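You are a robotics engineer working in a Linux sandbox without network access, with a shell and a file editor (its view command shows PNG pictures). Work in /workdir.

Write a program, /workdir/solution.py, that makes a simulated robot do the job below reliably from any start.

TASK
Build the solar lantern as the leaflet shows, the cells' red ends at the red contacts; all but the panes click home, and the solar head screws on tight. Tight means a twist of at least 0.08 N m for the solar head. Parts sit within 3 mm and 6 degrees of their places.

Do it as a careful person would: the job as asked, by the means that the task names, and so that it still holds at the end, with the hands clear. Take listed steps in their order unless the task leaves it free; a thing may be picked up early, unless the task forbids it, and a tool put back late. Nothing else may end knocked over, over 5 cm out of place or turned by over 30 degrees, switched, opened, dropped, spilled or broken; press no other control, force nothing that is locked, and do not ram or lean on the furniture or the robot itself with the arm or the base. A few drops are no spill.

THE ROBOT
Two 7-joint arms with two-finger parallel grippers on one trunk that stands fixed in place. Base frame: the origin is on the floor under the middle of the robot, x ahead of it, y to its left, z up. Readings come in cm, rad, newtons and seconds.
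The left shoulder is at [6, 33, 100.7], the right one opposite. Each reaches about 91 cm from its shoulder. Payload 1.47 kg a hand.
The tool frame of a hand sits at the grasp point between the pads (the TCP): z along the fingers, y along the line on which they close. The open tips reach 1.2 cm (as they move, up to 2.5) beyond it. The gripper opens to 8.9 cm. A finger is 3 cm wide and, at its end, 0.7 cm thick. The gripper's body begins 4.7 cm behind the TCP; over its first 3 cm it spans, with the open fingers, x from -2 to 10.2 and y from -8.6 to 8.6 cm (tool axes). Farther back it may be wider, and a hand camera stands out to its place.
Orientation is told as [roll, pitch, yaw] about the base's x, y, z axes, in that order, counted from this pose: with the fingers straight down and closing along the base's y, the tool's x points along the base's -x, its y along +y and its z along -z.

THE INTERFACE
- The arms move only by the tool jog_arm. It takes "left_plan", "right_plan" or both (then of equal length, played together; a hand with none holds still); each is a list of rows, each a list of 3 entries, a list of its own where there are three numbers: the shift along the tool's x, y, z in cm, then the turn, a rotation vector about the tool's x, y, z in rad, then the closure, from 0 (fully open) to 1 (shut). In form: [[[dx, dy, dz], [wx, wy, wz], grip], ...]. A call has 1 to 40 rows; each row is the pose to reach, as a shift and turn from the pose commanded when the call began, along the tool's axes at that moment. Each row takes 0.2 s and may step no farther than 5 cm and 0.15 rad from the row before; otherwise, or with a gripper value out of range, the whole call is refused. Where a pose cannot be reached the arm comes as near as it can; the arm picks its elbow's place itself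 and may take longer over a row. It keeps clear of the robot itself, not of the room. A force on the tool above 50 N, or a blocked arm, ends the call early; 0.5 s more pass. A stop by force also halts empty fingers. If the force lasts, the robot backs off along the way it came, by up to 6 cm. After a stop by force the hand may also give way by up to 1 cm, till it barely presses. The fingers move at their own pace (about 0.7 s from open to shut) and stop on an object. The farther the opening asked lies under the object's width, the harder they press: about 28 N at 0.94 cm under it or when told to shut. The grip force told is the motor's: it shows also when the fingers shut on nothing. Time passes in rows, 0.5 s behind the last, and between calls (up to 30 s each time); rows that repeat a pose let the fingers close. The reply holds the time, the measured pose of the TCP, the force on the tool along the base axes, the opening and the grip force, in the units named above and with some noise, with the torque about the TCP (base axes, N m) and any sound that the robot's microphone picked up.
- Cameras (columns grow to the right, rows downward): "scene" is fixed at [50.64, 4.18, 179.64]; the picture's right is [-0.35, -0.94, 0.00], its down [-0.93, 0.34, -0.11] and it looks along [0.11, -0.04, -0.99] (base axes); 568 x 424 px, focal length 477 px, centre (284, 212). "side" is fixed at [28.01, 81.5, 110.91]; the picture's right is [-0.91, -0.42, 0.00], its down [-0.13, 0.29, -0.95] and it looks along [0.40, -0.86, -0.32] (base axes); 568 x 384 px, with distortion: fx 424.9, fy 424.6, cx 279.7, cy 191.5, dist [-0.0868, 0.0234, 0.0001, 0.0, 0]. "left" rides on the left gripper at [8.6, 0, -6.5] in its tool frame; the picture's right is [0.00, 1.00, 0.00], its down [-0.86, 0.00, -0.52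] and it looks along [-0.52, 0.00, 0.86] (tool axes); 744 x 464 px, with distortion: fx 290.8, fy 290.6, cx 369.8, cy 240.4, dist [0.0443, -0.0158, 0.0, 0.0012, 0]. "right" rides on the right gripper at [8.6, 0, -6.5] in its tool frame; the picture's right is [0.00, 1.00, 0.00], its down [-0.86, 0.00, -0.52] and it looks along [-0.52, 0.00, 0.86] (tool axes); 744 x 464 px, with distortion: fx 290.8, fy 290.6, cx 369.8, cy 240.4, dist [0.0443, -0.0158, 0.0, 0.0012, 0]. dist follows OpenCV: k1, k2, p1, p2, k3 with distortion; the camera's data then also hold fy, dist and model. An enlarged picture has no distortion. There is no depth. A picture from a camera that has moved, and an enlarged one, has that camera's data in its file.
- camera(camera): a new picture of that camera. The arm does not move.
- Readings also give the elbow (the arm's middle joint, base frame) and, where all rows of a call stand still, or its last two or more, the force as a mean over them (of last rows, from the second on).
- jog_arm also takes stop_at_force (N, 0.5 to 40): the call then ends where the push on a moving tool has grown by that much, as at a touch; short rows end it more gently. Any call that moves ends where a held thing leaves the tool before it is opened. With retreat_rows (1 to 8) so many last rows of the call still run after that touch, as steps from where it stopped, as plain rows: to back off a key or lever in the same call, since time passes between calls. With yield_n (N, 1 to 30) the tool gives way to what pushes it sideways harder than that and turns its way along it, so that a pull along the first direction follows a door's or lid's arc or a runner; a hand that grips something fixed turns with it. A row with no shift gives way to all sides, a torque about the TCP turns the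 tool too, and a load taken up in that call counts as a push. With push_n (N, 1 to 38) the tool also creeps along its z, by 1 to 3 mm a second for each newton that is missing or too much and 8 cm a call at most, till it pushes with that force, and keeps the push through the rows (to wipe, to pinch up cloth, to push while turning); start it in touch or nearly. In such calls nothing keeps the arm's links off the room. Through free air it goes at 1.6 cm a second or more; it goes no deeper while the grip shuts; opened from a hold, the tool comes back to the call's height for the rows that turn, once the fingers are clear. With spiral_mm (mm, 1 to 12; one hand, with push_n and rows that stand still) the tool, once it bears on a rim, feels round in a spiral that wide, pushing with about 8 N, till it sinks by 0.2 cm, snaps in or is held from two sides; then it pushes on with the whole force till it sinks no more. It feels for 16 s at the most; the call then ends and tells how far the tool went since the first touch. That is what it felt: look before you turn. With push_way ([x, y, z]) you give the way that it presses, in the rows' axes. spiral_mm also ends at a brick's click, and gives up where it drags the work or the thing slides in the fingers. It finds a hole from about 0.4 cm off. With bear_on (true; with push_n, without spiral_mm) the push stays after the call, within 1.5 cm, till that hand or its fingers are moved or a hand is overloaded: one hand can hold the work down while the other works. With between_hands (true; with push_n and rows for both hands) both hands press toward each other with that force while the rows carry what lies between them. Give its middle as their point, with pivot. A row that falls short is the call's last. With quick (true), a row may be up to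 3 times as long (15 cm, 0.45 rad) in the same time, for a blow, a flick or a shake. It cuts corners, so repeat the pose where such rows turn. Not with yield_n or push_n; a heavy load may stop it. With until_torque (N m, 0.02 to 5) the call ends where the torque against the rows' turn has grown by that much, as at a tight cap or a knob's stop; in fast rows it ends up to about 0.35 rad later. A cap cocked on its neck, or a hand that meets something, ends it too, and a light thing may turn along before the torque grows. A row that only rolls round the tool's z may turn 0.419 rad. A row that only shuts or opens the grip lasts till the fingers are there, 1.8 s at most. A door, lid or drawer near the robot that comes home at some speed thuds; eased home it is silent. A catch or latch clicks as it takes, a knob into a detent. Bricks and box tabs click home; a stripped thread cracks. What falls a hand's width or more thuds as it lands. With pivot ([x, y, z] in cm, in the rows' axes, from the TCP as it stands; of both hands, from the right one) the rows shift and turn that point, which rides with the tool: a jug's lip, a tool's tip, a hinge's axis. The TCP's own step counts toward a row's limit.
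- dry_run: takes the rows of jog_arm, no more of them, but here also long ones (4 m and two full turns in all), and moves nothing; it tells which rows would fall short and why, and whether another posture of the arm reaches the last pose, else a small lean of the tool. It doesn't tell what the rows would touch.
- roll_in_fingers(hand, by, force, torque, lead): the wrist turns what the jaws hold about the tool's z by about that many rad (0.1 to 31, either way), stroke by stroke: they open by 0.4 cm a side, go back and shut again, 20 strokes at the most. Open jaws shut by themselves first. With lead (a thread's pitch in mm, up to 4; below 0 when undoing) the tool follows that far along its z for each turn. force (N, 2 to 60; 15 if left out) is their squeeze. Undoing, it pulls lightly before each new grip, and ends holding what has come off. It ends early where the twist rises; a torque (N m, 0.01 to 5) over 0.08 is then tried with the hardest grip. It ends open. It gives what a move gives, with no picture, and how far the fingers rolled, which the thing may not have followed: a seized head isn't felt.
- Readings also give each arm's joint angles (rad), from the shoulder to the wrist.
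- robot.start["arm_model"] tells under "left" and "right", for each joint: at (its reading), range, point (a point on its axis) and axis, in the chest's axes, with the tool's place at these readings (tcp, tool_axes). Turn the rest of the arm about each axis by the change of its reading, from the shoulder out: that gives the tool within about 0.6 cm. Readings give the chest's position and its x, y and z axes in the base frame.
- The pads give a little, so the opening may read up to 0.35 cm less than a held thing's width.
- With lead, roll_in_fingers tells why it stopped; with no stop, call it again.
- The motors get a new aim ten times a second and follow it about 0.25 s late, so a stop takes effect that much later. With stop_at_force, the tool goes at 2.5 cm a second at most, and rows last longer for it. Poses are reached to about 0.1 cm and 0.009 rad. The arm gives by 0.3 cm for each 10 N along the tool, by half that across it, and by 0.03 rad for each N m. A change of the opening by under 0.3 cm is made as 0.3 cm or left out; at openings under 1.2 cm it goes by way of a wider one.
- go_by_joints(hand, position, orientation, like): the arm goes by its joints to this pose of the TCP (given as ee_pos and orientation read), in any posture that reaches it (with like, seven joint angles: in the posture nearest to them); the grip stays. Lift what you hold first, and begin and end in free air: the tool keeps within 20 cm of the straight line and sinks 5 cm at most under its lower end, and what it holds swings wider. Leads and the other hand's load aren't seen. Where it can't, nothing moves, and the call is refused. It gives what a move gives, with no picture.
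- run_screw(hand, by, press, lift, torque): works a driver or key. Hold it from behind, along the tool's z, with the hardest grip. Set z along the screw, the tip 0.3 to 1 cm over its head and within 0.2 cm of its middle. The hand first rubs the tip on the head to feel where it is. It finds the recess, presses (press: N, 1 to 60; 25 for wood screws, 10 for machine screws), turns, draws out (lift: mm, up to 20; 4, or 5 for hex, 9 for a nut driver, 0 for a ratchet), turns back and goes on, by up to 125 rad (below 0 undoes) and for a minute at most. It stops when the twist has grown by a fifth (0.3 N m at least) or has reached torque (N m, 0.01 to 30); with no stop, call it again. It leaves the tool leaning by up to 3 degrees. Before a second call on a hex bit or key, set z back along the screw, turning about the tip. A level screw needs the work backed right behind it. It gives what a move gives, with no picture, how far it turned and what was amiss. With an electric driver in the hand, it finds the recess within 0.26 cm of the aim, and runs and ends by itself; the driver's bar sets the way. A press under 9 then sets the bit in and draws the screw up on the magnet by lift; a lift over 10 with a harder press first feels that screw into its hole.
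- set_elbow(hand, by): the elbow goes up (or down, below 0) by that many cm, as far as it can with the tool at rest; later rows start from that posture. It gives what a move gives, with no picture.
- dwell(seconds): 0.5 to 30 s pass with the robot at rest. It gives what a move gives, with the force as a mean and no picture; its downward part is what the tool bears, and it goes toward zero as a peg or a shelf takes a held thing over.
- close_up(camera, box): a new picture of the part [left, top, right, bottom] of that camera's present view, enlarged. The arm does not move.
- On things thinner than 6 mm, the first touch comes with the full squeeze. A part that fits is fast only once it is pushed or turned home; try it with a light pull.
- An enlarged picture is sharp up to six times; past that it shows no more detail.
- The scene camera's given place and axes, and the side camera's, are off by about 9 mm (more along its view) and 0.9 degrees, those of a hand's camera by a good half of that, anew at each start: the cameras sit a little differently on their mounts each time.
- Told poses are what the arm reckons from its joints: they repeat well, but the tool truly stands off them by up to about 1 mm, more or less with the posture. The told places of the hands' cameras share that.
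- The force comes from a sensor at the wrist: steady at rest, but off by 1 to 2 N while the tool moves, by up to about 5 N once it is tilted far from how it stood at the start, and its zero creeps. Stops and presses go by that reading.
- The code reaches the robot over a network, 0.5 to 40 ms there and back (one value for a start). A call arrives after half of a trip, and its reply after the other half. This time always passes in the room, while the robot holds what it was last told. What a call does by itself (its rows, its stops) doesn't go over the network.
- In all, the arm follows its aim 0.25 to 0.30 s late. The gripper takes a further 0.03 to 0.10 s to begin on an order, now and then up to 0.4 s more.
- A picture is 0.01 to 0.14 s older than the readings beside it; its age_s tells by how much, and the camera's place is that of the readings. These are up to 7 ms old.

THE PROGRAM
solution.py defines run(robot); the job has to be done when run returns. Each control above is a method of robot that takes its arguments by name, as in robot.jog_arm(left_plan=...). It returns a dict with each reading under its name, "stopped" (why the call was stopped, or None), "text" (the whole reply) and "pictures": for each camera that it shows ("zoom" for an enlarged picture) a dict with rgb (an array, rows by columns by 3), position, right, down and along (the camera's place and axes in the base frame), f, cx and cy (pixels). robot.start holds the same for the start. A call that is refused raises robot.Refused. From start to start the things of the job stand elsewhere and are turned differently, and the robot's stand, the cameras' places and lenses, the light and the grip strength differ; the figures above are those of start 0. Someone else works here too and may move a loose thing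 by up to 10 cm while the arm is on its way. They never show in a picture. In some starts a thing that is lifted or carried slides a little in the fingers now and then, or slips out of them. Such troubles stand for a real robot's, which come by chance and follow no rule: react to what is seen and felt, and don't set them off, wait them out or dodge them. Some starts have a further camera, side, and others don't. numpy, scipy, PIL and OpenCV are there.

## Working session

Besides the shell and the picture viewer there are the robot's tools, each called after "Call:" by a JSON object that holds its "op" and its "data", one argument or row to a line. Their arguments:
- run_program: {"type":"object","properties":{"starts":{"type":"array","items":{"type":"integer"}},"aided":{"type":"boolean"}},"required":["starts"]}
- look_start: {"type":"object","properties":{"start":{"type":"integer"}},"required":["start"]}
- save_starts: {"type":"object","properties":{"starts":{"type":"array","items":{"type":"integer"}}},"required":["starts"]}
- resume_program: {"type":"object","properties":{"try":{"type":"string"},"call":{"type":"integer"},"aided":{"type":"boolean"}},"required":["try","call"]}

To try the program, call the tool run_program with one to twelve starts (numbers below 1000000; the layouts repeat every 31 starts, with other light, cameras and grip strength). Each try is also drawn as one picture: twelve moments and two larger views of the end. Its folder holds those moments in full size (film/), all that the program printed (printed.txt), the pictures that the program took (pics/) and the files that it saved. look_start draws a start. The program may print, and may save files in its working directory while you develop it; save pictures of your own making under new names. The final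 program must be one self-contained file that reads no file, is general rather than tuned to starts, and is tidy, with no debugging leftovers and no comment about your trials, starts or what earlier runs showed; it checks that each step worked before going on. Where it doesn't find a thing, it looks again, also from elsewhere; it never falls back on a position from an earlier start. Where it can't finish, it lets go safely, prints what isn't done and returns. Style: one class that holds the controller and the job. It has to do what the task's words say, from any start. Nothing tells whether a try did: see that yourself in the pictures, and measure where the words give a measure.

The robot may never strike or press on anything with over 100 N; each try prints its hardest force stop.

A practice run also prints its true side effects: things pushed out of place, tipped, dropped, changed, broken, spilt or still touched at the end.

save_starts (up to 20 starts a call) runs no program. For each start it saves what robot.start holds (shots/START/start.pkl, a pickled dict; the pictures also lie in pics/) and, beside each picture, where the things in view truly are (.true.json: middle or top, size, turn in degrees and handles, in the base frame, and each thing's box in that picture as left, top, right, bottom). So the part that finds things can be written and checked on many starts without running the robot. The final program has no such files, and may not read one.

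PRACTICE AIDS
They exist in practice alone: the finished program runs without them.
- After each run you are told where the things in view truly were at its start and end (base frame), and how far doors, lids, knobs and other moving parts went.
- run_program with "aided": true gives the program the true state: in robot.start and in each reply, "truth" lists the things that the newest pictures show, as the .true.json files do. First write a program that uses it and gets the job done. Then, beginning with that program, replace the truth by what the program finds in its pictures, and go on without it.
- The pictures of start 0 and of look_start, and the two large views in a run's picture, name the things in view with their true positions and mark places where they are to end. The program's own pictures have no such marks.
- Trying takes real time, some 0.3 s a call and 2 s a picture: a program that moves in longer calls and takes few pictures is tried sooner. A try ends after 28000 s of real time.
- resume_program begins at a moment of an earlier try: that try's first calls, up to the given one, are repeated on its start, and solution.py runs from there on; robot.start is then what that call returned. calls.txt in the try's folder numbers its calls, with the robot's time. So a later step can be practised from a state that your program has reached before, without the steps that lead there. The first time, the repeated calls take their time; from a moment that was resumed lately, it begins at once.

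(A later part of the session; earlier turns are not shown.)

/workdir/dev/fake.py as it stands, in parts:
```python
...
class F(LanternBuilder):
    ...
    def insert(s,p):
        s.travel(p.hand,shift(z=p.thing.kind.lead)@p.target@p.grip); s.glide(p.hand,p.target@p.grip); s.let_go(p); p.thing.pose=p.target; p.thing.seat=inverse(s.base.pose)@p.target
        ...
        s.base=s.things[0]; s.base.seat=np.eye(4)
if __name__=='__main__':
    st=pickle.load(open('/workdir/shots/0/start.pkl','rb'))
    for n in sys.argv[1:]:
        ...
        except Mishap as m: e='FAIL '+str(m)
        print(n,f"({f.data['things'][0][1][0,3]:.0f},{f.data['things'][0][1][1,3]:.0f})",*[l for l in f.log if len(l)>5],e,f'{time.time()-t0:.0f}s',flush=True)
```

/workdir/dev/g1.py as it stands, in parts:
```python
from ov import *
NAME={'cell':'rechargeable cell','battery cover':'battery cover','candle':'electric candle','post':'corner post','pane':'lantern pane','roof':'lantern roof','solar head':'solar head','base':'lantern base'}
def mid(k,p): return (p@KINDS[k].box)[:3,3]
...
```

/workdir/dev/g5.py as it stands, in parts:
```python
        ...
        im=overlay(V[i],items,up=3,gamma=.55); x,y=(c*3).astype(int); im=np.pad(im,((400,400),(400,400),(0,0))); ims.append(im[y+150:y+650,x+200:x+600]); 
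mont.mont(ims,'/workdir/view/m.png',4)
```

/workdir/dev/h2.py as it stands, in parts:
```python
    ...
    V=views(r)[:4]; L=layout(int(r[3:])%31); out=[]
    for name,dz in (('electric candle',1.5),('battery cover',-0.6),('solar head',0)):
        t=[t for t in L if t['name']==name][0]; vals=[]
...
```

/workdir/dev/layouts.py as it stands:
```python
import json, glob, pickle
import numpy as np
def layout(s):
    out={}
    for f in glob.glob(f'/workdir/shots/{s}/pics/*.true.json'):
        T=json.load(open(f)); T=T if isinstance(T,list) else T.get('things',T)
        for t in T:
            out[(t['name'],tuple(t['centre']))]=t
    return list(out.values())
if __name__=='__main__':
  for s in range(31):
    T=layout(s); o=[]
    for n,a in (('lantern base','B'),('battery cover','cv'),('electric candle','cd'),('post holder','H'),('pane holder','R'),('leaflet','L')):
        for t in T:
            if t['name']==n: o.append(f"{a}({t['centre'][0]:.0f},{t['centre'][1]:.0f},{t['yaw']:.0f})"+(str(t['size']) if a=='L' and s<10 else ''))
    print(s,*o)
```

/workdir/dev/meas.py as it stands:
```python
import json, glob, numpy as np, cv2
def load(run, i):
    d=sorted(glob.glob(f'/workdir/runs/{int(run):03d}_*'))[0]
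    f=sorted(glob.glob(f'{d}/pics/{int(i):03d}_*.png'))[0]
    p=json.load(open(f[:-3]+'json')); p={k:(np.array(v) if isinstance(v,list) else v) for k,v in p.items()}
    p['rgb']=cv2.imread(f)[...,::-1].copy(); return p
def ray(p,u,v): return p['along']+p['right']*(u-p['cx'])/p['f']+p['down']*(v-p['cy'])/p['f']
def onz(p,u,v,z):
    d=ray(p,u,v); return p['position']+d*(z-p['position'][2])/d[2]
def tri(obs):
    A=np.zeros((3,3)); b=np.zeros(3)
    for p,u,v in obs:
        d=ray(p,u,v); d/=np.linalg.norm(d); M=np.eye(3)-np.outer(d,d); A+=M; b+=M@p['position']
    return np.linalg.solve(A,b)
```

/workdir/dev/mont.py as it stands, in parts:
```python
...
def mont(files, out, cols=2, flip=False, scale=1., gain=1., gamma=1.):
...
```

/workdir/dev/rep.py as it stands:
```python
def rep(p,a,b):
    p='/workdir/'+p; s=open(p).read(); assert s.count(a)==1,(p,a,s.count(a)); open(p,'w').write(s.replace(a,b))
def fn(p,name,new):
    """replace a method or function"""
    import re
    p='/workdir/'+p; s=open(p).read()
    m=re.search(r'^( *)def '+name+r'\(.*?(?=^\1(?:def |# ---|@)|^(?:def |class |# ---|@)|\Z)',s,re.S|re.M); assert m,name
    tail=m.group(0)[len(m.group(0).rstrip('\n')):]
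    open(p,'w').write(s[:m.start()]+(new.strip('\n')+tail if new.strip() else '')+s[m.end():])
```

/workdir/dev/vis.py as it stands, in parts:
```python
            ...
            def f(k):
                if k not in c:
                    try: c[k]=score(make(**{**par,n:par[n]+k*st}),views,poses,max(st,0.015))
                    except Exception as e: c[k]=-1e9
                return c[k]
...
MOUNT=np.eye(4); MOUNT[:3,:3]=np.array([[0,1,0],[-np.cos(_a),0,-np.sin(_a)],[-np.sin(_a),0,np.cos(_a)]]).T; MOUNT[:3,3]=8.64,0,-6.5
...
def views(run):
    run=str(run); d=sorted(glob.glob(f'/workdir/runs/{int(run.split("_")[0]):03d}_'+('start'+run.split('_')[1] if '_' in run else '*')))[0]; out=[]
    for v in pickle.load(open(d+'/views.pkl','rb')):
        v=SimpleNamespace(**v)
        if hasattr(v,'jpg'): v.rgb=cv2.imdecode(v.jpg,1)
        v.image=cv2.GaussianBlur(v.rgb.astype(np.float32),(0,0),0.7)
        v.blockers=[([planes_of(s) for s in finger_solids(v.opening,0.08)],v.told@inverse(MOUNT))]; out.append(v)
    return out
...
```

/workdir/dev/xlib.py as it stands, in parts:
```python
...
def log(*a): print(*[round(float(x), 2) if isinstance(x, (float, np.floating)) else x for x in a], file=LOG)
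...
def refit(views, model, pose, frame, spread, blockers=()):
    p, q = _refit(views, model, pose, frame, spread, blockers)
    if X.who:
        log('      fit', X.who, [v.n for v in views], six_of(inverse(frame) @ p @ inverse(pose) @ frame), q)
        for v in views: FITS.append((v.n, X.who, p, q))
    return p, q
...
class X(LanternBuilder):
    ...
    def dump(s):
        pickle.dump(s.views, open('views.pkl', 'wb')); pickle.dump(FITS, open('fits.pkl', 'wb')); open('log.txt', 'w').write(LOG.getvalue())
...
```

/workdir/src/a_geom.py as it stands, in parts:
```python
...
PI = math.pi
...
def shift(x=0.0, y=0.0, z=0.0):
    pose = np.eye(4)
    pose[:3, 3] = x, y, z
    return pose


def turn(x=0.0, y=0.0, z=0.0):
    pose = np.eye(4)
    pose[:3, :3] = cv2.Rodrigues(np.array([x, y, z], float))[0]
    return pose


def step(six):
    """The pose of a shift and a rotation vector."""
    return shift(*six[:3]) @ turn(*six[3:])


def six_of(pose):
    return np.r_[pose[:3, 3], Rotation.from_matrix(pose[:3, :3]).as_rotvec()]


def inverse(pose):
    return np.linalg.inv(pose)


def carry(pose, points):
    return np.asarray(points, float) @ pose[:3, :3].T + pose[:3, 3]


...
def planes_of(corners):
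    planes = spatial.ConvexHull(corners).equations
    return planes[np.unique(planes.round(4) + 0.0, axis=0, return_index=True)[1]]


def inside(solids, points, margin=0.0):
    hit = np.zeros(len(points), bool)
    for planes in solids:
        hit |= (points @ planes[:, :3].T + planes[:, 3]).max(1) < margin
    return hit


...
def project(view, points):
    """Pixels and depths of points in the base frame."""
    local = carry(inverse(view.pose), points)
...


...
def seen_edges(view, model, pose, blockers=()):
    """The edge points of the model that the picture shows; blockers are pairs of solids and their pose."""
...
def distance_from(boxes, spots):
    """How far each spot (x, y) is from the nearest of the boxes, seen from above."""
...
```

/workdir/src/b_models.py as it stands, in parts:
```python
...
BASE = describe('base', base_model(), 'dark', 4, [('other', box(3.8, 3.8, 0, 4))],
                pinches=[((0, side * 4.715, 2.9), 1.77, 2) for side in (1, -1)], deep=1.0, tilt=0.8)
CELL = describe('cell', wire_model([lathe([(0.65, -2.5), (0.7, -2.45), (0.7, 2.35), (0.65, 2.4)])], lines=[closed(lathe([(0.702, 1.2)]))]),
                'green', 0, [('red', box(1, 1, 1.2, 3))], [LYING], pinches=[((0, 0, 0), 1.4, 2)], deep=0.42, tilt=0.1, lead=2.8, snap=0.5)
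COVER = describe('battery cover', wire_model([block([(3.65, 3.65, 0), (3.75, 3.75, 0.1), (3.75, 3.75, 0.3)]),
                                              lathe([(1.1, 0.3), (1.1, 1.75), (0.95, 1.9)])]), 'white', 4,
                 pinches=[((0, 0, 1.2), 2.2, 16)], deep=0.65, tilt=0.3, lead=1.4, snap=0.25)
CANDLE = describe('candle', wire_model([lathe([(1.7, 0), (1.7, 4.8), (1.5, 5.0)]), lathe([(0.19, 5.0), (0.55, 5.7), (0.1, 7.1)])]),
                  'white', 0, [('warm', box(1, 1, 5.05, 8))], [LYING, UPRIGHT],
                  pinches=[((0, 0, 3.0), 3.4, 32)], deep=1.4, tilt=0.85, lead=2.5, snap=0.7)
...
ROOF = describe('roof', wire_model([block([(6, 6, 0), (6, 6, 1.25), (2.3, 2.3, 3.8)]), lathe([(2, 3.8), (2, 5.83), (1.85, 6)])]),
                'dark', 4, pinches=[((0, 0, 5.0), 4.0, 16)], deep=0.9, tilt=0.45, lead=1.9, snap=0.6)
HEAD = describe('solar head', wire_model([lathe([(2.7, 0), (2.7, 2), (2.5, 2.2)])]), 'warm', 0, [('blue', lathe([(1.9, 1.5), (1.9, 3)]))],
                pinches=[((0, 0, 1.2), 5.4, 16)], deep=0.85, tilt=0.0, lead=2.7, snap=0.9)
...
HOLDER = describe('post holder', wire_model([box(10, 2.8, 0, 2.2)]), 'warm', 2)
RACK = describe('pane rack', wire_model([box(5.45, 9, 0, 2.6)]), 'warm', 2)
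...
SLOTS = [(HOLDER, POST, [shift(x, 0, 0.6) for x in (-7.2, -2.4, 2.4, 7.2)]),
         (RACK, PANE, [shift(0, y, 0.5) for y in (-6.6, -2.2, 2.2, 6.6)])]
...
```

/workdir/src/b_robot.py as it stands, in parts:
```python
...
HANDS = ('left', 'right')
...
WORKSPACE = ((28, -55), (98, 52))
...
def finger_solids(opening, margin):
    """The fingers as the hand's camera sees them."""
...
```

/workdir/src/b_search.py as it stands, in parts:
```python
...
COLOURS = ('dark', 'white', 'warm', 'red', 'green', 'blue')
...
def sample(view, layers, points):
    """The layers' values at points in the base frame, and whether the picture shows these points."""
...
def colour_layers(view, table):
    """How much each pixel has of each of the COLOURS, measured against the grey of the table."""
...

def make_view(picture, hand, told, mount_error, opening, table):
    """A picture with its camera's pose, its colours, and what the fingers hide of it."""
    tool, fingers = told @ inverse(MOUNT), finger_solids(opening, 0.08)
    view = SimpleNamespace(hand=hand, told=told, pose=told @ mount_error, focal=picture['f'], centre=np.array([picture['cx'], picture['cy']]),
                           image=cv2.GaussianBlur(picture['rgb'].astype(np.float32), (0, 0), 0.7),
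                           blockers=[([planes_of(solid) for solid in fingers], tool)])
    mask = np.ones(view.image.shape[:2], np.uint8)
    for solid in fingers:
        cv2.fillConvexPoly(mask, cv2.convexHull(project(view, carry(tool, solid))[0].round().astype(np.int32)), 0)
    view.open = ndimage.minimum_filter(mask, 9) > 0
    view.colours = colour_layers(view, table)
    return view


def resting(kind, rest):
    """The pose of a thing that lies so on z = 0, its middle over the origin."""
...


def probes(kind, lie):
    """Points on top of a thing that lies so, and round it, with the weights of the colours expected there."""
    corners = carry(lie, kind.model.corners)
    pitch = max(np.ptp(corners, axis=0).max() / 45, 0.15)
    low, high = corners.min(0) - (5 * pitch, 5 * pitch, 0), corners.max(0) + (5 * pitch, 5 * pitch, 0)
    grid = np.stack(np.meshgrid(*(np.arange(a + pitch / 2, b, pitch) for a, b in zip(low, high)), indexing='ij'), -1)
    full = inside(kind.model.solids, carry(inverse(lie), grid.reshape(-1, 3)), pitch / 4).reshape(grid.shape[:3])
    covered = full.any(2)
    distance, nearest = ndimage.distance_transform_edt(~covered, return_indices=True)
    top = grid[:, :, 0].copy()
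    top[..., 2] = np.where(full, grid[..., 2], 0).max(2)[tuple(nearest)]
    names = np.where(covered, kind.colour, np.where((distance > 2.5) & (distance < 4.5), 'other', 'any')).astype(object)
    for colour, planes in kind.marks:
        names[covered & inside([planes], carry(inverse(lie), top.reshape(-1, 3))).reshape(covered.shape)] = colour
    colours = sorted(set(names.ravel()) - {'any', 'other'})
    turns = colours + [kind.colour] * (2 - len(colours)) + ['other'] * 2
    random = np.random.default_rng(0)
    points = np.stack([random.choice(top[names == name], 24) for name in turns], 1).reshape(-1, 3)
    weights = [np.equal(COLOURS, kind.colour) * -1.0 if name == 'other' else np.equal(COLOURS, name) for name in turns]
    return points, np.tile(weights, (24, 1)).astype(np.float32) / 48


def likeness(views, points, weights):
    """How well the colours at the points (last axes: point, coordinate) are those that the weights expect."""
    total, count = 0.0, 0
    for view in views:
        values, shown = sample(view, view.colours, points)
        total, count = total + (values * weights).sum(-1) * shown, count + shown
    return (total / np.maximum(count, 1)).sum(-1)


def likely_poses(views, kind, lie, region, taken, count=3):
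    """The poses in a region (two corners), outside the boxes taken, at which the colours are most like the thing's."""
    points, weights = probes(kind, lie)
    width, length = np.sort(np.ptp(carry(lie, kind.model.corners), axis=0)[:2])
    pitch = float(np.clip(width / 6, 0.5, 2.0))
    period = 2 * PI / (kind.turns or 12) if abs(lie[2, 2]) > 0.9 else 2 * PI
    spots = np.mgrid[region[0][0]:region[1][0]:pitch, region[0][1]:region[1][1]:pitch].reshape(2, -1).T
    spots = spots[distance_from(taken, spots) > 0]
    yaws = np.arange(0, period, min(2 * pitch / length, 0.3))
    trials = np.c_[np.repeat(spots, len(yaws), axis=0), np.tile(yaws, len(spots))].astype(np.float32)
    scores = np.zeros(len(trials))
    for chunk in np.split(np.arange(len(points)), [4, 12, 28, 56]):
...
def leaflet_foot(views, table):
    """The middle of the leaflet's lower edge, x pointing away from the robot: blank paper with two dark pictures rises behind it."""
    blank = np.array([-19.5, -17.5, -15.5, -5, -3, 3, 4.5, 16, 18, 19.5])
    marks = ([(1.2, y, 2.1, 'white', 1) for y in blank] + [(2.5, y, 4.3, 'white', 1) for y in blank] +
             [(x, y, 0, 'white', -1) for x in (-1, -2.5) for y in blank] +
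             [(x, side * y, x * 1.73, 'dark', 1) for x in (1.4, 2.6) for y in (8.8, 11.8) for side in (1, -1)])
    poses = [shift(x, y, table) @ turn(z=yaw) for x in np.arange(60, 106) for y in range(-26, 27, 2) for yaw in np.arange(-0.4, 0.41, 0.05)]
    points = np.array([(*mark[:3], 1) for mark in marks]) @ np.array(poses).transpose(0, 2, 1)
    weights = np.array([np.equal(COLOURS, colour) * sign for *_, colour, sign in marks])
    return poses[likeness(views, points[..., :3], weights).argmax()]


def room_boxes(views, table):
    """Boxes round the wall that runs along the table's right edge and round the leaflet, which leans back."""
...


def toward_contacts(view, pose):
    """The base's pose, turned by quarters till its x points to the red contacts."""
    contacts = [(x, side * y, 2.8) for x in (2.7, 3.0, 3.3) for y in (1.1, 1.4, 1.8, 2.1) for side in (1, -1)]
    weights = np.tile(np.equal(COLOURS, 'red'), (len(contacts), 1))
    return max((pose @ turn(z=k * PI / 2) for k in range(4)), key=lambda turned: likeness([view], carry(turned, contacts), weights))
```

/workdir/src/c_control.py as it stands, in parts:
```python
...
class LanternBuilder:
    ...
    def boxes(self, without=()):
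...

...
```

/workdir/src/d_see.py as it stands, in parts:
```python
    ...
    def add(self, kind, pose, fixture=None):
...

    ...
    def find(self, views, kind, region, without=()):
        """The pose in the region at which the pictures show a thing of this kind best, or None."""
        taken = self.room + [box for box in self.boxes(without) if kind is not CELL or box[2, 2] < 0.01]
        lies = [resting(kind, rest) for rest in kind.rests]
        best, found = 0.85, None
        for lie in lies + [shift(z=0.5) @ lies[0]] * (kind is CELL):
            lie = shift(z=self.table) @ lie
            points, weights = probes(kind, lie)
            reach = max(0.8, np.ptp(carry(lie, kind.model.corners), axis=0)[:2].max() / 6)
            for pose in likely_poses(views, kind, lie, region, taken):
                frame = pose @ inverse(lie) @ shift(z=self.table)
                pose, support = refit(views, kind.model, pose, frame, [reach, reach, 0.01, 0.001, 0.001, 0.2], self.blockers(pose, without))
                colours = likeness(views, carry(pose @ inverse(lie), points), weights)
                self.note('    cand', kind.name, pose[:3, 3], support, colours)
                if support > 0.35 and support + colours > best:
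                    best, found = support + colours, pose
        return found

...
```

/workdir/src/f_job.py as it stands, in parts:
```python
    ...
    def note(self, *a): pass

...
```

```bash
cd /workdir && python3 - <<'EOF'
import sys; sys.path.insert(0,'dev')
from rep import *
P='src/b_search.py'
fn(P,'make_view','''
def masked(view, things, margin):
    """The view without what lies within margin pixels of the things: pairs of a convex solid's corners and its pose."""
    mask = np.ones(view.image.shape[:2], np.uint8)
    for corners, pose in things:
        pixels, depth = project(view, carry(pose, corners))
        if depth.min() > 0.5 or margin:
            cv2.fillConvexPoly(mask, cv2.convexHull(pixels.round().astype(np.int32)), 0)
    return SimpleNamespace(**{**vars(view), 'open': view.open & (ndimage.minimum_filter(mask, 2 * margin + 1) > 0)})


def make_view(picture, hand, told, mount_error, opening, table):
    """A picture with its camera's pose, its colours, and what the fingers hide of it."""
    tool, fingers = told @ inverse(MOUNT), finger_solids(opening, 0.08)
    image = cv2.GaussianBlur(picture['rgb'].astype(np.float32), (0, 0), 0.7)
    view = SimpleNamespace(hand=hand, told=told, pose=told @ mount_error, focal=picture['f'], centre=np.array([picture['cx'], picture['cy']]),
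                           image=image, open=np.ones(image.shape[:2], bool), blockers=[([planes_of(solid) for solid in fingers], tool)])
    view = masked(view, [(solid, tool) for solid in fingers], 4)
    view.colours = colour_layers(view, table).astype(np.float32)
    return view
''')
fn(P,'probes','''
def probes(kind, lie):
    """Points on a thing that lies so, with the weights of the colours expected there.

    They come in fours: one for each of its two colours, and two beside it, where its main colour should have ended.
    """
    corners = carry(lie, kind.model.corners)
    pitch = max(np.ptp(corners, axis=0).max() / 45, 0.15)
    low, high = corners.min(0) - (5 * pitch, 5 * pitch, 0), corners.max(0) + (5 * pitch, 5 * pitch, 0)
    grid = np.stack(np.meshgrid(*(np.arange(a + pitch / 2, b, pitch) for a, b in zip(low, high)), indexing='ij'), -1)
    full = inside(kind.model.solids, carry(inverse(lie), grid.reshape(-1, 3)), pitch / 4).reshape(grid.shape[:3])
    covered = full.any(2)
    distance, nearest = ndimage.distance_transform_edt(~covered, return_indices=True)
    top = grid[:, :, 0].copy()
    top[..., 2] = np.where(full, grid[..., 2], 0).max(2)[tuple(nearest)]
    names = np.where(covered, kind.colour, np.where((distance > 2.5) & (distance < 4.5), 'other', 'any')).astype(object)
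    for colour, planes in kind.marks:
        names[covered & inside([planes], carry(inverse(lie), top.reshape(-1, 3))).reshape(covered.shape)] = colour
    colours = sorted(set(names.ravel()) - {'any', 'other'})
    four = colours + [kind.colour] * (2 - len(colours)) + ['other'] * 2
    random = np.random.default_rng(0)
    points = np.stack([random.choice(top[names == name], 24) for name in four], 1).reshape(-1, 3)
    weights = [np.equal(COLOURS, kind.colour if name == 'other' else name) for name in four]
    return points, np.tile(weights, (24, 1)).astype(np.float32)
''')
fn(P,'likeness','''
def likeness(views, points, weights):
    """For each point: how much it has of the colours, weighted, as a mean over the pictures that show it."""
    total, count = 0.0, 0
    for view in views:
        values, shown = sample(view, view.colours, points)
        total, count = total + (values * weights).sum(-1) * shown, count + shown
    return total / np.maximum(count, 1)


def resemblance(views, trials, points, weights):
    """How like a thing the pictures are at each trial (x, y, yaw) of its probes: 1 at best."""
    scores = []
    for batch in np.array_split(trials, 1 + len(trials) * len(points) // 50000):
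        flat = (batch[:, :1] + 1j * batch[:, 1:2]) + np.exp(1j * batch[:, 2:]) * (points[:, 0] + 1j * points[:, 1])
        values = likeness(views, np.dstack([flat.real, flat.imag, np.broadcast_to(points[:, 2], flat.shape)]), weights)
        fours = values.reshape(len(batch), len(points) // 4, 4).mean(1)
        scores.append(fours[:, :2].min(1) - fours[:, 2:].mean(1))
    return np.concatenate(scores)
''')
fn(P,'likely_poses','''
def likely_poses(views, kind, lie, region, taken, count=4):
    """The poses in a region (two corners), outside the boxes taken, at which the colours are most like the thing's; with their scores."""
    points, weights = probes(kind, lie)
    width, length = np.sort(np.ptp(carry(lie, kind.model.corners), axis=0)[:2])
    pitch = float(np.clip(width / 6, 0.5, 2.0))
    period = 2 * PI / (kind.turns or 12) if abs(lie[2, 2]) > 0.9 else 2 * PI
    spots = np.mgrid[region[0][0]:region[1][0]:pitch, region[0][1]:region[1][1]:pitch].reshape(2, -1).T
    spots = spots[distance_from(taken, spots) > 0]
    yaws = np.arange(0, period, min(2 * pitch / length, 0.3))
    trials = np.c_[np.repeat(spots, len(yaws), axis=0), np.tile(yaws, len(spots))]
    for many in (4, 12, 32, 96):
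        scores = resemblance(views, trials, points[:many], weights[:many])
        best = np.argsort(-scores)[:max(len(trials) // 6, 2000)]
        trials, scores = trials[best], scores[best]
    found = []
    while len(trials) and len(found) < count and scores[0] > max(0.15, found[0][0] / 2 if found else 0):
        found.append((float(scores[0]), shift(*trials[0, :2]) @ turn(z=trials[0, 2]) @ lie))
        apart = np.linalg.norm(trials[:, :2] - trials[0, :2], axis=1) > max(width / 2, 2.0)
        trials, scores = trials[apart], scores[apart]
    return found
''')
rep(P,"likeness(views, points[..., :3], weights).argmax()","likeness(views, points[..., :3], weights).sum(1).argmax()")
rep(P,"key=lambda turned: likeness([view], carry(turned, contacts), weights))","key=lambda turned: likeness([view], carry(turned, contacts), weights).sum())")
P='src/d_see.py'
fn(P,'find','''
    def find(self, views, kind, region, without=(), floor=0.0):
        """Poses in the region, that high over the table, at which the pictures show a thing of this kind: (score, pose), best first."""
        known = [thing for thing in self.things if not any(thing is other for other in without)]
        bare = [masked(view, [(thing.kind.model.corners, thing.pose) for thing in known], 0) for view in views]
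        found = []
        for rest in kind.rests:
            lie = shift(z=self.table + floor) @ resting(kind, rest)
            reach = max(0.8, np.ptp(carry(lie, kind.model.corners), axis=0)[:2].max() / 6)
            for colours, pose in likely_poses(bare, kind, lie, region, self.room + self.boxes(without)):
                frame, blockers = pose @ inverse(lie) @ shift(z=self.table), self.blockers(pose, without)
                shown = [len(seen_edges(view, kind.model, pose, [*blockers, *view.blockers])) for view in views]
                pose, support = max((refit([view], kind.model, pose, frame, [reach, reach, 0.01, 0.001, 0.001, 0.2], blockers)
                                     for view, count in zip(views, shown) if count >= 0.6 * max(shown)), key=lambda fitted: fitted[1])
                self.note('    cand', kind.name, pose[:3, 3], support, colours)
                found.append((support + colours, pose))
        return sorted(found, key=lambda each: -each[0])
''')
EOF
cat > dev/h3.py <<'EOF'
from fake import *
import vis
from layouts import layout
NAMES={BASE.name:'lantern base',ROOF.name:'lantern roof',RACK.name:'lantern pane',HOLDER.name:'corner post',CELL.name:'rechargeable cell',COVER.name:'battery cover',HEAD.name:'solar head',CANDLE.name:'electric candle'}
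st=pickle.load(open('/workdir/shots/0/start.pkl','rb'))
def mk(v,err=np.eye(4),table=74.): return make_view(dict(rgb=v.rgb,f=v.focal,cx=v.centre[0],cy=v.centre[1]),v.hand,v.told,err,v.opening,table)
if __name__=='__main__':
  for r in sys.argv[1:]:
    A=vis.views(r); L=layout(int(r.split('_')[1])%31); f=F(st); t0=time.time(); out=[]
    V=[mk(v) for v in A[:4]]; f.room=room_boxes(V,74.)
    err={v.hand:inverse(v.told)@v.pose for v in A}
    for kind in (BASE,ROOF,RACK,HOLDER,CELL,CELL,COVER,HEAD,CANDLE):
        T=np.array([t['centre'][:2] for t in L if t['name']==NAMES[kind.name]]); T=T.mean(0,keepdims=True) if kind in (RACK,HOLDER) else T
        C=f.find(V,kind,WORKSPACE,floor=0.5*(kind is CELL)); d=[np.linalg.norm(T-(p@kind.box)[:2,3],axis=1).min() for s,p in C]
        good=[k for k in range(len(C)) if d[k]<1.5]; bad=[C[k][0] for k in range(len(C)) if d[k]>=1.5]
        out.append(f"{kind.name[-4:]} {C[good[0]][0]:.2f}/{max(bad,default=0):.2f}({d[good[0]]:.1f})" if good else f"{kind.name} MISSED {d}")
        if good:
            t=f.add(kind,C[good[0]][1])
            for h,k,slots in SLOTS:
                if h is kind:
                    for s in slots: f.add(k,t.pose@s,t)
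        if kind is BASE:
            for v in V: v.pose=v.told@err.get(v.hand,np.eye(4))
    print(r,*out,f'{time.time()-t0:.0f}s',flush=True)
EOF
cd dev; (python3 h3.py 11_31 11_32 11_33 11_34 11_35 11_36 11_37 11_38 11_39 11_40 > /tmp/a.txt 2>&1 & python3 h3.py 11_41 11_42 21_43 21_44 21_46 21_48 21_49 21_50 21_51 21_52 > /tmp/b.txt 2>&1; wait); cat /tmp/a.txt /tmp/b.txt
```

```text
11_31 base 1.09/0.55(0.9) roof 1.76/0.00(0.5) pane rack MISSED [np.float64(1.7133593154802385), np.float64(6.751969037742876)] lder 1.63/1.34(1.0) cell 1.30/0.00(0.8) cell 1.34/0.00(0.8) over 1.38/0.46(0.9) head 1.14/0.00(0.3) candle MISSED [np.float64(2.7927598971315333), np.float64(44.14503611192152), np.float64(41.48414772819892), np.float64(45.0567800789545)] 27s
11_32 base 1.25/0.48(1.1) roof 1.49/0.71(0.5) rack 1.64/1.22(0.5) lder 1.61/1.17(0.6) cell 1.45/0.00(1.1) cell 1.38/0.00(1.3) over 1.29/0.57(0.9) solar head MISSED [] candle MISSED [np.float64(55.025454783563724), np.float64(38.18704022491993), np.float64(1.5975744420096814), np.float64(35.126279623933804), np.float64(53.161506756879504)] 31s
11_33 base 1.16/0.54(0.5) roof 1.45/0.58(0.6) rack 1.65/1.05(0.4) lder 1.61/1.58(0.3) cell 1.43/1.22(0.6) cell 1.39/1.22(0.5) battery cover MISSED [np.float64(1.9262255281670748), np.float64(6.493033202336584), np.float64(65.47640548828896), np.float64(58.96712986082018)] head 1.07/0.00(1.2) candle MISSED [np.float64(64.86680142283106), np.float64(31.23193847040373), np.float64(32.85814644350057), np.float64(60.72847790193578), np.float64(59.75861031559582)] 26s
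11_34 base 1.50/0.00(0.3) roof 1.67/0.73(0.7) rack 1.74/1.06(0.1) lder 1.72/0.00(0.1) cell 1.75/0.00(0.6) cell 1.72/0.00(0.7) over 1.45/0.00(0.7) head 1.01/0.00(0.6) ndle 1.39/0.50(0.9) 20s
11_35 base 1.38/0.51(0.4) roof 1.59/0.65(0.6) rack 1.60/1.00(1.0) lder 1.68/0.93(0.6) cell 1.57/0.00(0.7) cell 1.55/0.00(0.7) over 1.29/0.46(0.5) head 1.37/0.00(0.5) ndle 1.40/0.69(0.6) 21s
11_36 base 1.36/0.62(0.4) roof 1.49/0.65(0.5) rack 1.55/1.00(1.0) lder 1.69/1.27(0.7) cell 1.33/0.00(0.4) cell 1.32/0.00(0.4) over 1.32/0.46(0.7) solar head MISSED [] candle MISSED [np.float64(21.033772803763025), np.float64(16.49606955070091), np.float64(20.18757039879766), np.float64(20.68906739506692), np.float64(21.42115678841757)] 21s
11_37 base 1.33/0.53(0.8) roof 1.69/0.68(0.5) rack 1.58/0.72(1.2) lder 1.67/1.19(0.9) cell 1.73/0.00(1.2) cell 1.61/0.00(1.0) over 1.43/0.39(0.6) head 1.10/0.00(0.4) ndle 1.60/0.77(0.3) 21s
11_38 base 1.33/0.50(0.9) roof 1.59/0.61(0.2) pane rack MISSED [np.float64(2.5754849573797585), np.float64(17.7436826755683)] lder 1.72/1.18(0.3) cell 1.74/0.00(0.3) cell 1.70/0.00(0.3) over 1.25/0.45(0.9) solar head MISSED [] ndle 1.18/0.87(0.2) 23s
11_39 base 1.29/0.64(0.7) roof 1.46/0.71(0.3) rack 1.60/1.17(1.2) lder 1.52/1.02(0.7) cell 1.44/0.00(1.1) cell 1.31/0.00(0.5) over 1.28/0.50(0.4) solar head MISSED [] ndle 1.22/0.74(0.1) 22s
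11_40 base 1.21/0.58(0.4) roof 1.59/0.70(0.4) rack 1.64/1.10(1.0) lder 1.64/1.33(0.8) cell 1.58/0.00(0.3) cell 1.52/0.00(1.0) over 1.34/0.48(0.9) solar head MISSED [] ndle 1.32/0.00(0.5) 20s
11_41 base 1.19/0.63(0.4) roof 1.68/0.68(0.2) rack 1.76/0.00(0.1) lder 1.64/1.12(0.5) cell 1.75/0.00(0.4) cell 1.70/0.00(0.4) over 1.47/0.00(0.7) head 1.26/0.00(0.6) ndle 1.55/0.00(0.8) 24s
11_42 base 1.49/0.00(0.8) roof 1.58/0.67(0.8) rack 1.75/0.66(0.6) lder 1.71/0.00(0.5) cell 1.65/1.15(0.9) cell 1.63/1.15(0.8) over 1.46/0.00(0.3) solar head MISSED [] ndle 1.36/0.58(0.4) 20s
21_43 base 1.25/0.47(0.1) roof 1.52/0.65(0.4) rack 1.77/1.10(0.3) lder 1.68/0.95(0.3) cell 1.70/0.00(0.3) cell 1.66/0.00(0.3) battery cover MISSED [np.float64(3.3334573524379607), np.float64(61.40981443669746), np.float64(59.651994693863735), np.float64(53.32408016825578)] solar head MISSED [] ndle 1.48/0.75(0.1) 23s
21_44 base 1.12/0.53(0.6) roof 1.46/0.77(0.1) rack 1.56/1.20(0.2) lder 1.75/1.18(0.1) cell 1.62/0.00(0.5) cell 1.62/0.00(0.5) over 1.12/0.46(0.1) head 1.29/0.00(0.0) ndle 1.27/0.65(0.2) 25s
21_46 base 1.28/0.49(0.7) roof 1.60/0.71(0.1) rack 1.55/1.10(0.6) lder 1.84/1.27(0.1) cell 1.77/0.00(0.0) cell 1.74/0.00(0.1) over 1.47/0.00(0.0) head 1.08/0.00(0.2) ndle 1.40/0.00(0.1) 21s
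21_48 base 1.25/0.51(0.8) roof 1.60/0.67(0.0) rack 1.80/0.00(0.0) lder 1.75/1.24(0.2) cell 1.70/0.00(0.1) cell 1.63/0.00(0.3) over 1.34/0.00(0.1) head 1.15/0.00(0.1) ndle 1.50/0.00(0.2) 20s
21_49 base 1.04/0.47(0.6) roof 1.31/0.58(1.0) rack 1.57/0.99(0.3) lder 1.36/1.64(0.2) cell 1.26/0.00(1.2) cell 1.21/0.00(1.3) over 1.12/0.50(0.7) head 1.12/0.00(0.9) ndle 1.32/0.69(0.7) 21s
21_50 base 1.38/0.52(0.4) roof 1.57/0.72(0.1) rack 1.71/1.29(0.4) lder 1.67/0.00(0.4) cell 1.70/0.00(0.2) cell 1.65/0.00(0.3) over 1.33/0.46(0.4) solar head MISSED [] ndle 1.37/0.00(0.2) 21s
21_51 base 1.11/0.50(0.3) roof 1.56/0.70(0.3) rack 1.69/1.17(0.5) lder 1.69/1.23(0.1) cell 1.67/0.00(0.3) cell 1.65/0.00(0.3) over 1.30/0.49(0.2) head 1.32/0.00(0.1) ndle 1.41/0.00(0.3) 24s
21_52 base 1.38/0.48(0.3) roof 1.32/0.67(0.1) rack 1.70/1.15(0.7) lder 1.74/1.34(0.1) cell 1.66/0.00(0.3) cell 1.60/0.00(0.3) over 1.20/0.55(0.1) head 1.27/0.00(0.1) ndle 1.17/0.62(0.3) 24s
```

```bash
cd /workdir/dev && grep -h SURVEY ../runs/011_start31/log.txt | cut -c1-300; cat > h4.py <<'EOF'
from h3 import *
import re
def load(r):
    A=vis.views(r); d=glob.glob(f'/workdir/runs/{int(r.split("_")[0]):03d}_start'+r.split('_')[1])[0]
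    err={v.hand:inverse(v.told)@v.pose for v in A}
    for l in open(d+'/log.txt'):
        if l.startswith('SURVEY'):
            b=re.findall(r'\[([^\[\]]*)\]',l)[:2]; err={h:step(np.array(x.split(),float)*[1,1,1,.01,.01,.01]) for h,x in zip(HANDS,b)}
    return A,err
if __name__=='__main__':
  for r in sys.argv[1:]:
    A,err=load(r); V=[mk(v,err[v.hand]) for v in A[:4]]; L=layout(int(r.split('_')[1])%31); out=[]
    for kind in (HEAD,COVER):
        t=[t for t in L if t['name']==NAMES[kind.name]][0]
        lie=shift(z=74)@resting(kind,kind.rests[0]); p,w=probes(kind,lie); P=carry(shift(*t['centre'][:2])@turn(z=np.radians(t['yaw'])),p)
        out.append([likeness([v],P,w).reshape(-1,4).mean(0)[:3].round(2) for v in V if sample(v,v.colours,P)[1].mean()>0.5])
    print(r,*out[0],'|',*out[1])
EOF
python3 h4.py 11_32 11_33 11_36 11_38 11_39 11_40 11_42 21_43 21_50 21_46
```

```text
grep: ../runs/011_start31/log.txt: No such file or directory
Traceback (most recent call last):
  File "/workdir/dev/h4.py", line 12, in <module>
    A,err=load(r); V=[mk(v,err[v.hand]) for v in A[:4]]; L=layout(int(r.split('_')[1])%31); out=[]
          ~~~~^^^
  File "/workdir/dev/h4.py", line 6, in load
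    for l in open(d+'/log.txt'):
             ~~~~^^^^^^^^^^^^^^
FileNotFoundError: [Errno 2] No such file or directory: '/workdir/runs/011_start32/log.txt'
```

```bash
cd /workdir/dev && ls ../runs/011_start32; head -c 600 ../runs/011_start32/printed.txt
```

```text
calls.txt
film
film.png
pics
printed.txt
solution.py
views.pkl
left 0.0 [ 63.984   4.982 102.422] [ 0.386 -0.187 -0.903] [ 54.443   9.593 124.733]
left 0.0 [ 67.507   8.77  102.349] [-0.038 -0.451 -0.892] [ 68.437  19.918 124.37 ]
left 0.0 [ 63.206  -0.131 102.349] [ 0.33   0.31  -0.892] [ 55.05   -7.788 124.37 ]
skip left 0.5 0.35 0.5
skip left 0.5 -0.35 -0.5
right 0.0 [ 64.148   0.307 102.422] [ 0.372  0.213 -0.903] [ 54.953  -4.96  124.733]
right 0.0 [ 63.013   5.354 102.349] [ 0.351 -0.286 -0.892] [ 54.342  12.421 124.37 ]
right 0.0 [ 67.927  -3.225 102.349] [-0.069  0.448 -0.892] [ 69.636 -14.28  124.37 ]
skip right 0.5 0.35 0.5
skip right 0.5 -0.35 
```

```bash
cd /workdir/dev && cat > h4.py <<'EOF'
from h3 import *
import re,os
def load(r):
    A=vis.views(r); d=glob.glob(f'/workdir/runs/{int(r.split("_")[0]):03d}_start'+r.split('_')[1])[0]
    if os.path.exists(d+'/err.pkl'): return A,pickle.load(open(d+'/err.pkl','rb'))
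    err={v.hand:inverse(v.told)@v.pose for v in A}
    if np.allclose(err['left'],np.eye(4)) and len(A)>8:
        t=[t for t in layout(int(r.split('_')[1])%31) if t['name']=='lantern base'][0]; B=shift(*t['centre'][:2],74)@turn(z=np.radians(t['yaw'])); sights=[]
        for v in A[4:]:
            v=mk(v)
            p,q=max((refit([v],BASE.model,B@turn(z=k*PI/2),B@turn(z=k*PI/2),[1.8,1.8,1.2,.03,.03,.08]) for k in (0,)),key=lambda e:e[1])
            if q>0.55: sights.append((v.hand,v.told,inverse(v.pose)@p))
        def misfit(values):
            errors, base = dict(zip(HANDS, values[:12].reshape(2, 6))), B @ step(values[12:])
            return np.concatenate([six_of(inverse(base) @ told @ step(errors[hand]) @ seen) / (0.04, 0.04, 0.05, 0.005, 0.005, 0.003) for hand, told, seen in sights] + [error / (0.5, 0.5, 0.5, 0.01, 0.01, 0.01) for error in errors.values()] + [values[12:17] / (.1,.1,0.05, 0.002, 0.002)])
        values = optimize.least_squares(misfit, optimize.least_squares(misfit, np.zeros(18)).x, loss='soft_l1').x
        err=dict(zip(HANDS, map(step, values[:12].reshape(2, 6))))
    pickle.dump(err,open(d+'/err.pkl','wb'))
    return A,err
if __name__=='__main__':
  for r in sys.argv[1:]:
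    A,err=load(r); V=[mk(v,err[v.hand]) for v in A[:4]]; L=layout(int(r.split('_')[1])%31); out=[]
    for kind in (HEAD,COVER):
        t=[t for t in L if t['name']==NAMES[kind.name]][0]
        lie=shift(z=74)@resting(kind,kind.rests[0]); p,w=probes(kind,lie); P=carry(shift(*t['centre'][:2])@turn(z=np.radians(t['yaw'])),p)
        out.append([likeness([v],P,w).reshape(-1,4).mean(0)[:3].round(2) for v in V if sample(v,v.colours,P)[1].mean()>0.5])
    print(r,len(A),*out[0],'|',*out[1])
EOF
python3 h4.py 11_32 11_33 11_36 11_38 11_39 11_40 11_42 21_43 21_50 21_46
```

```text
11_32 10 [0.31 0.86 0.06] | [0.8  0.82 0.08] [0.93 0.91 0.24]
11_33 10 [0.12 0.8  0.  ] [0.3  0.6  0.17] [0.62 0.86 0.  ] [0.62 0.65 0.23] | [0.87 0.78 0.16] [0.99 0.97 0.58] [0.73 0.76 0.08] [0.31 0.51 0.17]
11_36 10 [0.   0.57 0.  ] [0.03 0.5  0.51] [0.58 0.93 0.  ] [0.75 0.94 0.39] | [0.87 0.85 0.15] [0.95 0.93 0.4 ]
11_38 10 [0.06 0.91 0.  ] [0.2  0.47 0.54] [0.68 0.91 0.  ] [0.67 0.75 0.49] | [0.9  0.91 0.19] [0.93 0.88 0.46]
11_39 10 [0.35 0.81 0.  ] [0.29 0.96 0.  ] [0.71 0.69 0.34] | [0.9  0.89 0.16] [0.98 0.96 0.35] [0.52 0.63 0.1 ]
11_40 10 [0.74 0.73 0.  ] [0.71 0.8  0.35] [0.42 0.81 0.13] [0.78 0.57 0.09] | [0.92 0.91 0.24] [0.91 0.95 0.5 ] [0.63 0.48 0.34]
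11_42 10 [0.25 0.9  0.  ] [0.76 0.82 0.18] | [0.86 0.84 0.17] [0.89 0.8  0.19]
21_43 82 [0.01 0.94 0.26] [0.76 0.75 0.37] | [0.63 0.43 0.07] [0.63 0.59 0.32]
21_50 25 [0.54 0.84 0.  ] [0.54 0.9  0.06] [0.67 0.78 0.21] [0.54 0.65 0.51] | [0.62 0.59 0.25] [0.5  0.52 0.22] [0.95 0.92 0.28] [0.93 0.88 0.23]
21_46 85 [0.51 0.8  0.  ] [0.22 0.72 0.01] | [0.8  0.81 0.11] [0.53 0.49 0.02] [0.95 0.94 0.36]
```

```bash
cd /workdir && python3 - <<'EOF'
import sys; sys.path.insert(0,'dev')
from rep import *
P='src/b_search.py'
fn(P,'probes','''
def probes(kind, lie):
    """Points on a thing that lies so, with the weights of the colours expected there.

    They come in fours: one for each of its two colours, and two beside it, where its main colour should have ended.
    """
    corners = carry(lie, kind.model.corners)
    pitch, floor = max(np.ptp(corners, axis=0).max() / 45, 0.15), corners[:, 2].min()
    low, high = corners.min(0) - (3, 3, 0), corners.max(0) + (3, 3, 0)
    grid = np.stack(np.meshgrid(*(np.arange(a + pitch / 2, b, pitch) for a, b in zip(low, high)), indexing='ij'), -1)
    full = inside(kind.model.solids, carry(inverse(lie), grid.reshape(-1, 3)), pitch / 4).reshape(grid.shape[:3])
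    covered = full.any(2)
    distance, nearest = ndimage.distance_transform_edt(~covered, return_indices=True)
    height = np.where(full, grid[..., 2] - floor, 0).max(2)[tuple(nearest)]
    top = np.dstack([grid[:, :, 0, :2], floor + np.where(covered, height, height / 2)])
    beyond = distance - np.clip(0.4 * height / pitch, 2.5, 1.6 / pitch + 1)
    names = np.where(covered, kind.colour, np.where((beyond > 0) & (beyond < 2), 'other', 'any')).astype(object)
    for colour, planes in kind.marks:
        names[covered & inside([planes], carry(inverse(lie), top.reshape(-1, 3))).reshape(covered.shape)] = colour
    colours = sorted(set(names.ravel()) - {'any', 'other'})
    four = colours + [kind.colour] * (2 - len(colours)) + ['other'] * 2
    random = np.random.default_rng(0)
    points = np.stack([random.choice(top[names == name], 24) for name in four], 1).reshape(-1, 3)
    weights = [np.equal(COLOURS, kind.colour if name == 'other' else name) for name in four]
    return points, np.tile(weights, (24, 1)).astype(np.float32)
''')
rep(P,"scores.append(fours[:, :2].min(1) - fours[:, 2:].mean(1))","scores.append(np.sort(fours[:, :2]) @ (0.7, 0.3) - fours[:, 2:].mean(1))")
rep('dev/h3.py',"A=vis.views(r); L=","from h4 import load\n    A,err=load(r); L=")
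rep('dev/h3.py',"    err={v.hand:inverse(v.told)@v.pose for v in A}\n","")
rep('dev/h3.py','MISSED {d}','MISSED {np.round(d[:2],1)}')
EOF
cat > dev/h3.sh <<'EOF'
cd /workdir/dev; (python3 h3.py 11_31 11_32 11_33 11_34 11_35 11_36 11_37 11_38 11_39 11_40 > /tmp/a.txt 2>&1 & python3 h3.py 11_41 11_42 21_43 21_44 21_46 21_48 21_49 21_50 21_51 21_52 > /tmp/b.txt 2>&1; wait); cat /tmp/a.txt /tmp/b.txt
EOF
bash dev/h3.sh | sed 's/(0\.[0-4])//g; s/0\.00/-/g'
```

```text
11_31 base 0.81/0.84(1.2) roof 1.72/- rack 1.53/1.16(0.8) lder 1.56/1.12 cell 1.65/- cell 1.61/- over 1.42/0.53 head 1.56/- ndle 1.34/0.85(0.5) 27s
11_32 base 1.31/0.56(1.1) roof 1.55/0.67 rack 1.68/0.80 lder 1.65/1.21 cell 1.79/- cell 1.70/- over 1.49/- head 1.30/- ndle 1.41/1.02 26s
11_33 base 1.23/0.57(0.5) roof 1.50/0.67 rack 1.70/0.98 lder 1.71/1.21(0.6) cell 1.73/- cell 1.58/1.01 over 1.30/0.63 head 1.27/- ndle 1.47/0.77 35s
11_34 base 1.42/0.67 roof 1.71/0.73 rack 1.87/1.47 lder 1.74/1.29 cell 1.69/- cell 1.67/- over 1.57/- head 1.37/- ndle 1.33/0.94 30s
11_35 base 1.37/0.55 roof 1.69/0.68(0.5) rack 1.75/0.91 lder 1.71/1.32 cell 1.71/- cell 1.70/- over 1.33/0.47 head 1.52/- ndle 1.56/0.85 28s
11_36 base 1.35/0.48 roof 1.53/0.61(0.5) rack 1.86/0.76 lder 1.70/1.34 cell 1.79/- cell 1.70/- over 1.43/0.51 head 1.39/- ndle 1.32/0.95 34s
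11_37 base 1.17/0.57(0.8) roof 1.60/0.74 rack 1.61/1.33 lder 1.67/1.26 cell 1.73/- cell 1.72/- over 1.53/- head 1.34/- ndle 1.54/0.93 31s
11_38 base 1.23/0.54 roof 1.52/0.67 rack 1.74/1.28 lder 1.70/1.07 cell 1.74/- cell 1.73/- over 1.27/0.38 head 1.32/- ndle 1.36/0.88 31s
11_39 base 1.26/0.57(0.7) roof 1.64/0.65 rack 1.51/1.30 lder 1.67/1.09 cell 1.80/- cell 1.72/- over 1.38/- head 1.37/- ndle 1.52/1.02 28s
11_40 base 1.20/0.53 roof 1.63/0.69 rack 1.83/0.87(0.6) lder 1.75/1.37 cell 1.76/-(0.5) cell 1.69/- over 1.30/0.59 head 1.40/- ndle 1.45/0.91 31s
11_41 base 1.29/0.64 roof 1.67/0.68 pane rack MISSED [1.9 1.8] lder 1.70/1.29 cell 1.78/- cell 1.70/- over 1.48/- head 1.28/- ndle 1.57/0.95 26s
11_42 base 1.48/0.67(0.8) roof 1.69/- rack 1.76/0.72 lder 1.67/1.34 cell 1.73/1.07 cell 1.73/1.07 over 1.42/- head 1.35/- ndle 1.33/0.84 24s
21_43 base 1.29/0.80 roof 1.50/0.72 rack 1.75/1.32 lder 1.73/1.11 cell 1.71/- cell 1.64/- over 1.26/0.61 head 1.25/- ndle 1.49/0.85 28s
21_44 base 1.17/0.55(0.6) roof 1.44/0.78 rack 1.61/0.72 lder 1.74/1.18 cell 1.64/-(0.5) cell 1.62/-(0.5) over 1.13/0.49 head 1.39/- ndle 1.29/0.86 33s
21_46 base 1.36/0.54 roof 1.59/0.72 rack 1.65/1.05 lder 1.78/1.34 cell 1.80/- cell 1.76/- over 1.48/- head 1.35/- ndle 1.36/0.92 31s
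21_48 base 1.11/0.63(0.8) roof 1.71/0.69 rack 1.81/0.63 lder 1.74/1.33 cell 1.76/- cell 1.68/- over 1.35/- head 1.41/- ndle 1.45/0.92 32s
21_49 base 0.76/0.51(1.1) roof 1.65/- rack 1.72/1.14 lder 1.73/1.17 cell 1.77/- cell 1.74/- over 1.30/0.55 head 1.40/- ndle 1.41/0.90 32s
21_50 base 1.34/0.62 roof 1.67/0.72 rack 1.74/1.34 lder 1.64/1.20 cell 1.70/- cell 1.69/- over 1.33/0.45 head 1.58/- ndle 1.37/0.81 34s
21_51 base 1.12/0.53 roof 1.62/0.70 rack 1.72/1.32(0.5) lder 1.67/1.32 cell 1.70/- cell 1.67/- over 1.29/0.50 head 1.38/- ndle 1.39/0.93 30s
21_52 base 1.34/0.65 roof 1.42/0.62 rack 1.67/1.20(0.7) lder 1.73/1.44 cell 1.69/- cell 1.65/- over 1.21/0.55 head 1.45/- candle MISSED [36.2 36.4] 32s
```

```bash
cd /workdir/dev && cat > h5.py <<'EOF'
from vis import *
import mont
ims=[]
for a in sys.argv[1:]:
    r,i=a.split(':'); v=views(r)[int(i)]; im=np.clip(255*(v.rgb[...,::-1]/255.)**.8,0,255).astype(np.uint8).copy(); cv2.putText(im,a,(4,16),0,0.5,(0,255,255),1); ims.append(im)
mont.mont(ims,'/workdir/view/m.png',2)
EOF
python3 h5.py 21_49:1 21_49:3 21_52:1 21_52:3; python3 -c "
from layouts import *
for s in (18,21): print([(t['name'][-6:],t['centre'][:2]) for t in layout(s) if t['name'] in ('lantern base','electric candle','battery cover')])"
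```

```text
[('n base', [75.6, -1.6]), (' cover', [56.7, -5.0]), ('candle', [69.3, -42.0])]
[('n base', [73.8, 0.3]), (' cover', [57.3, -10.8]), ('candle', [81.6, -14.0])]
```

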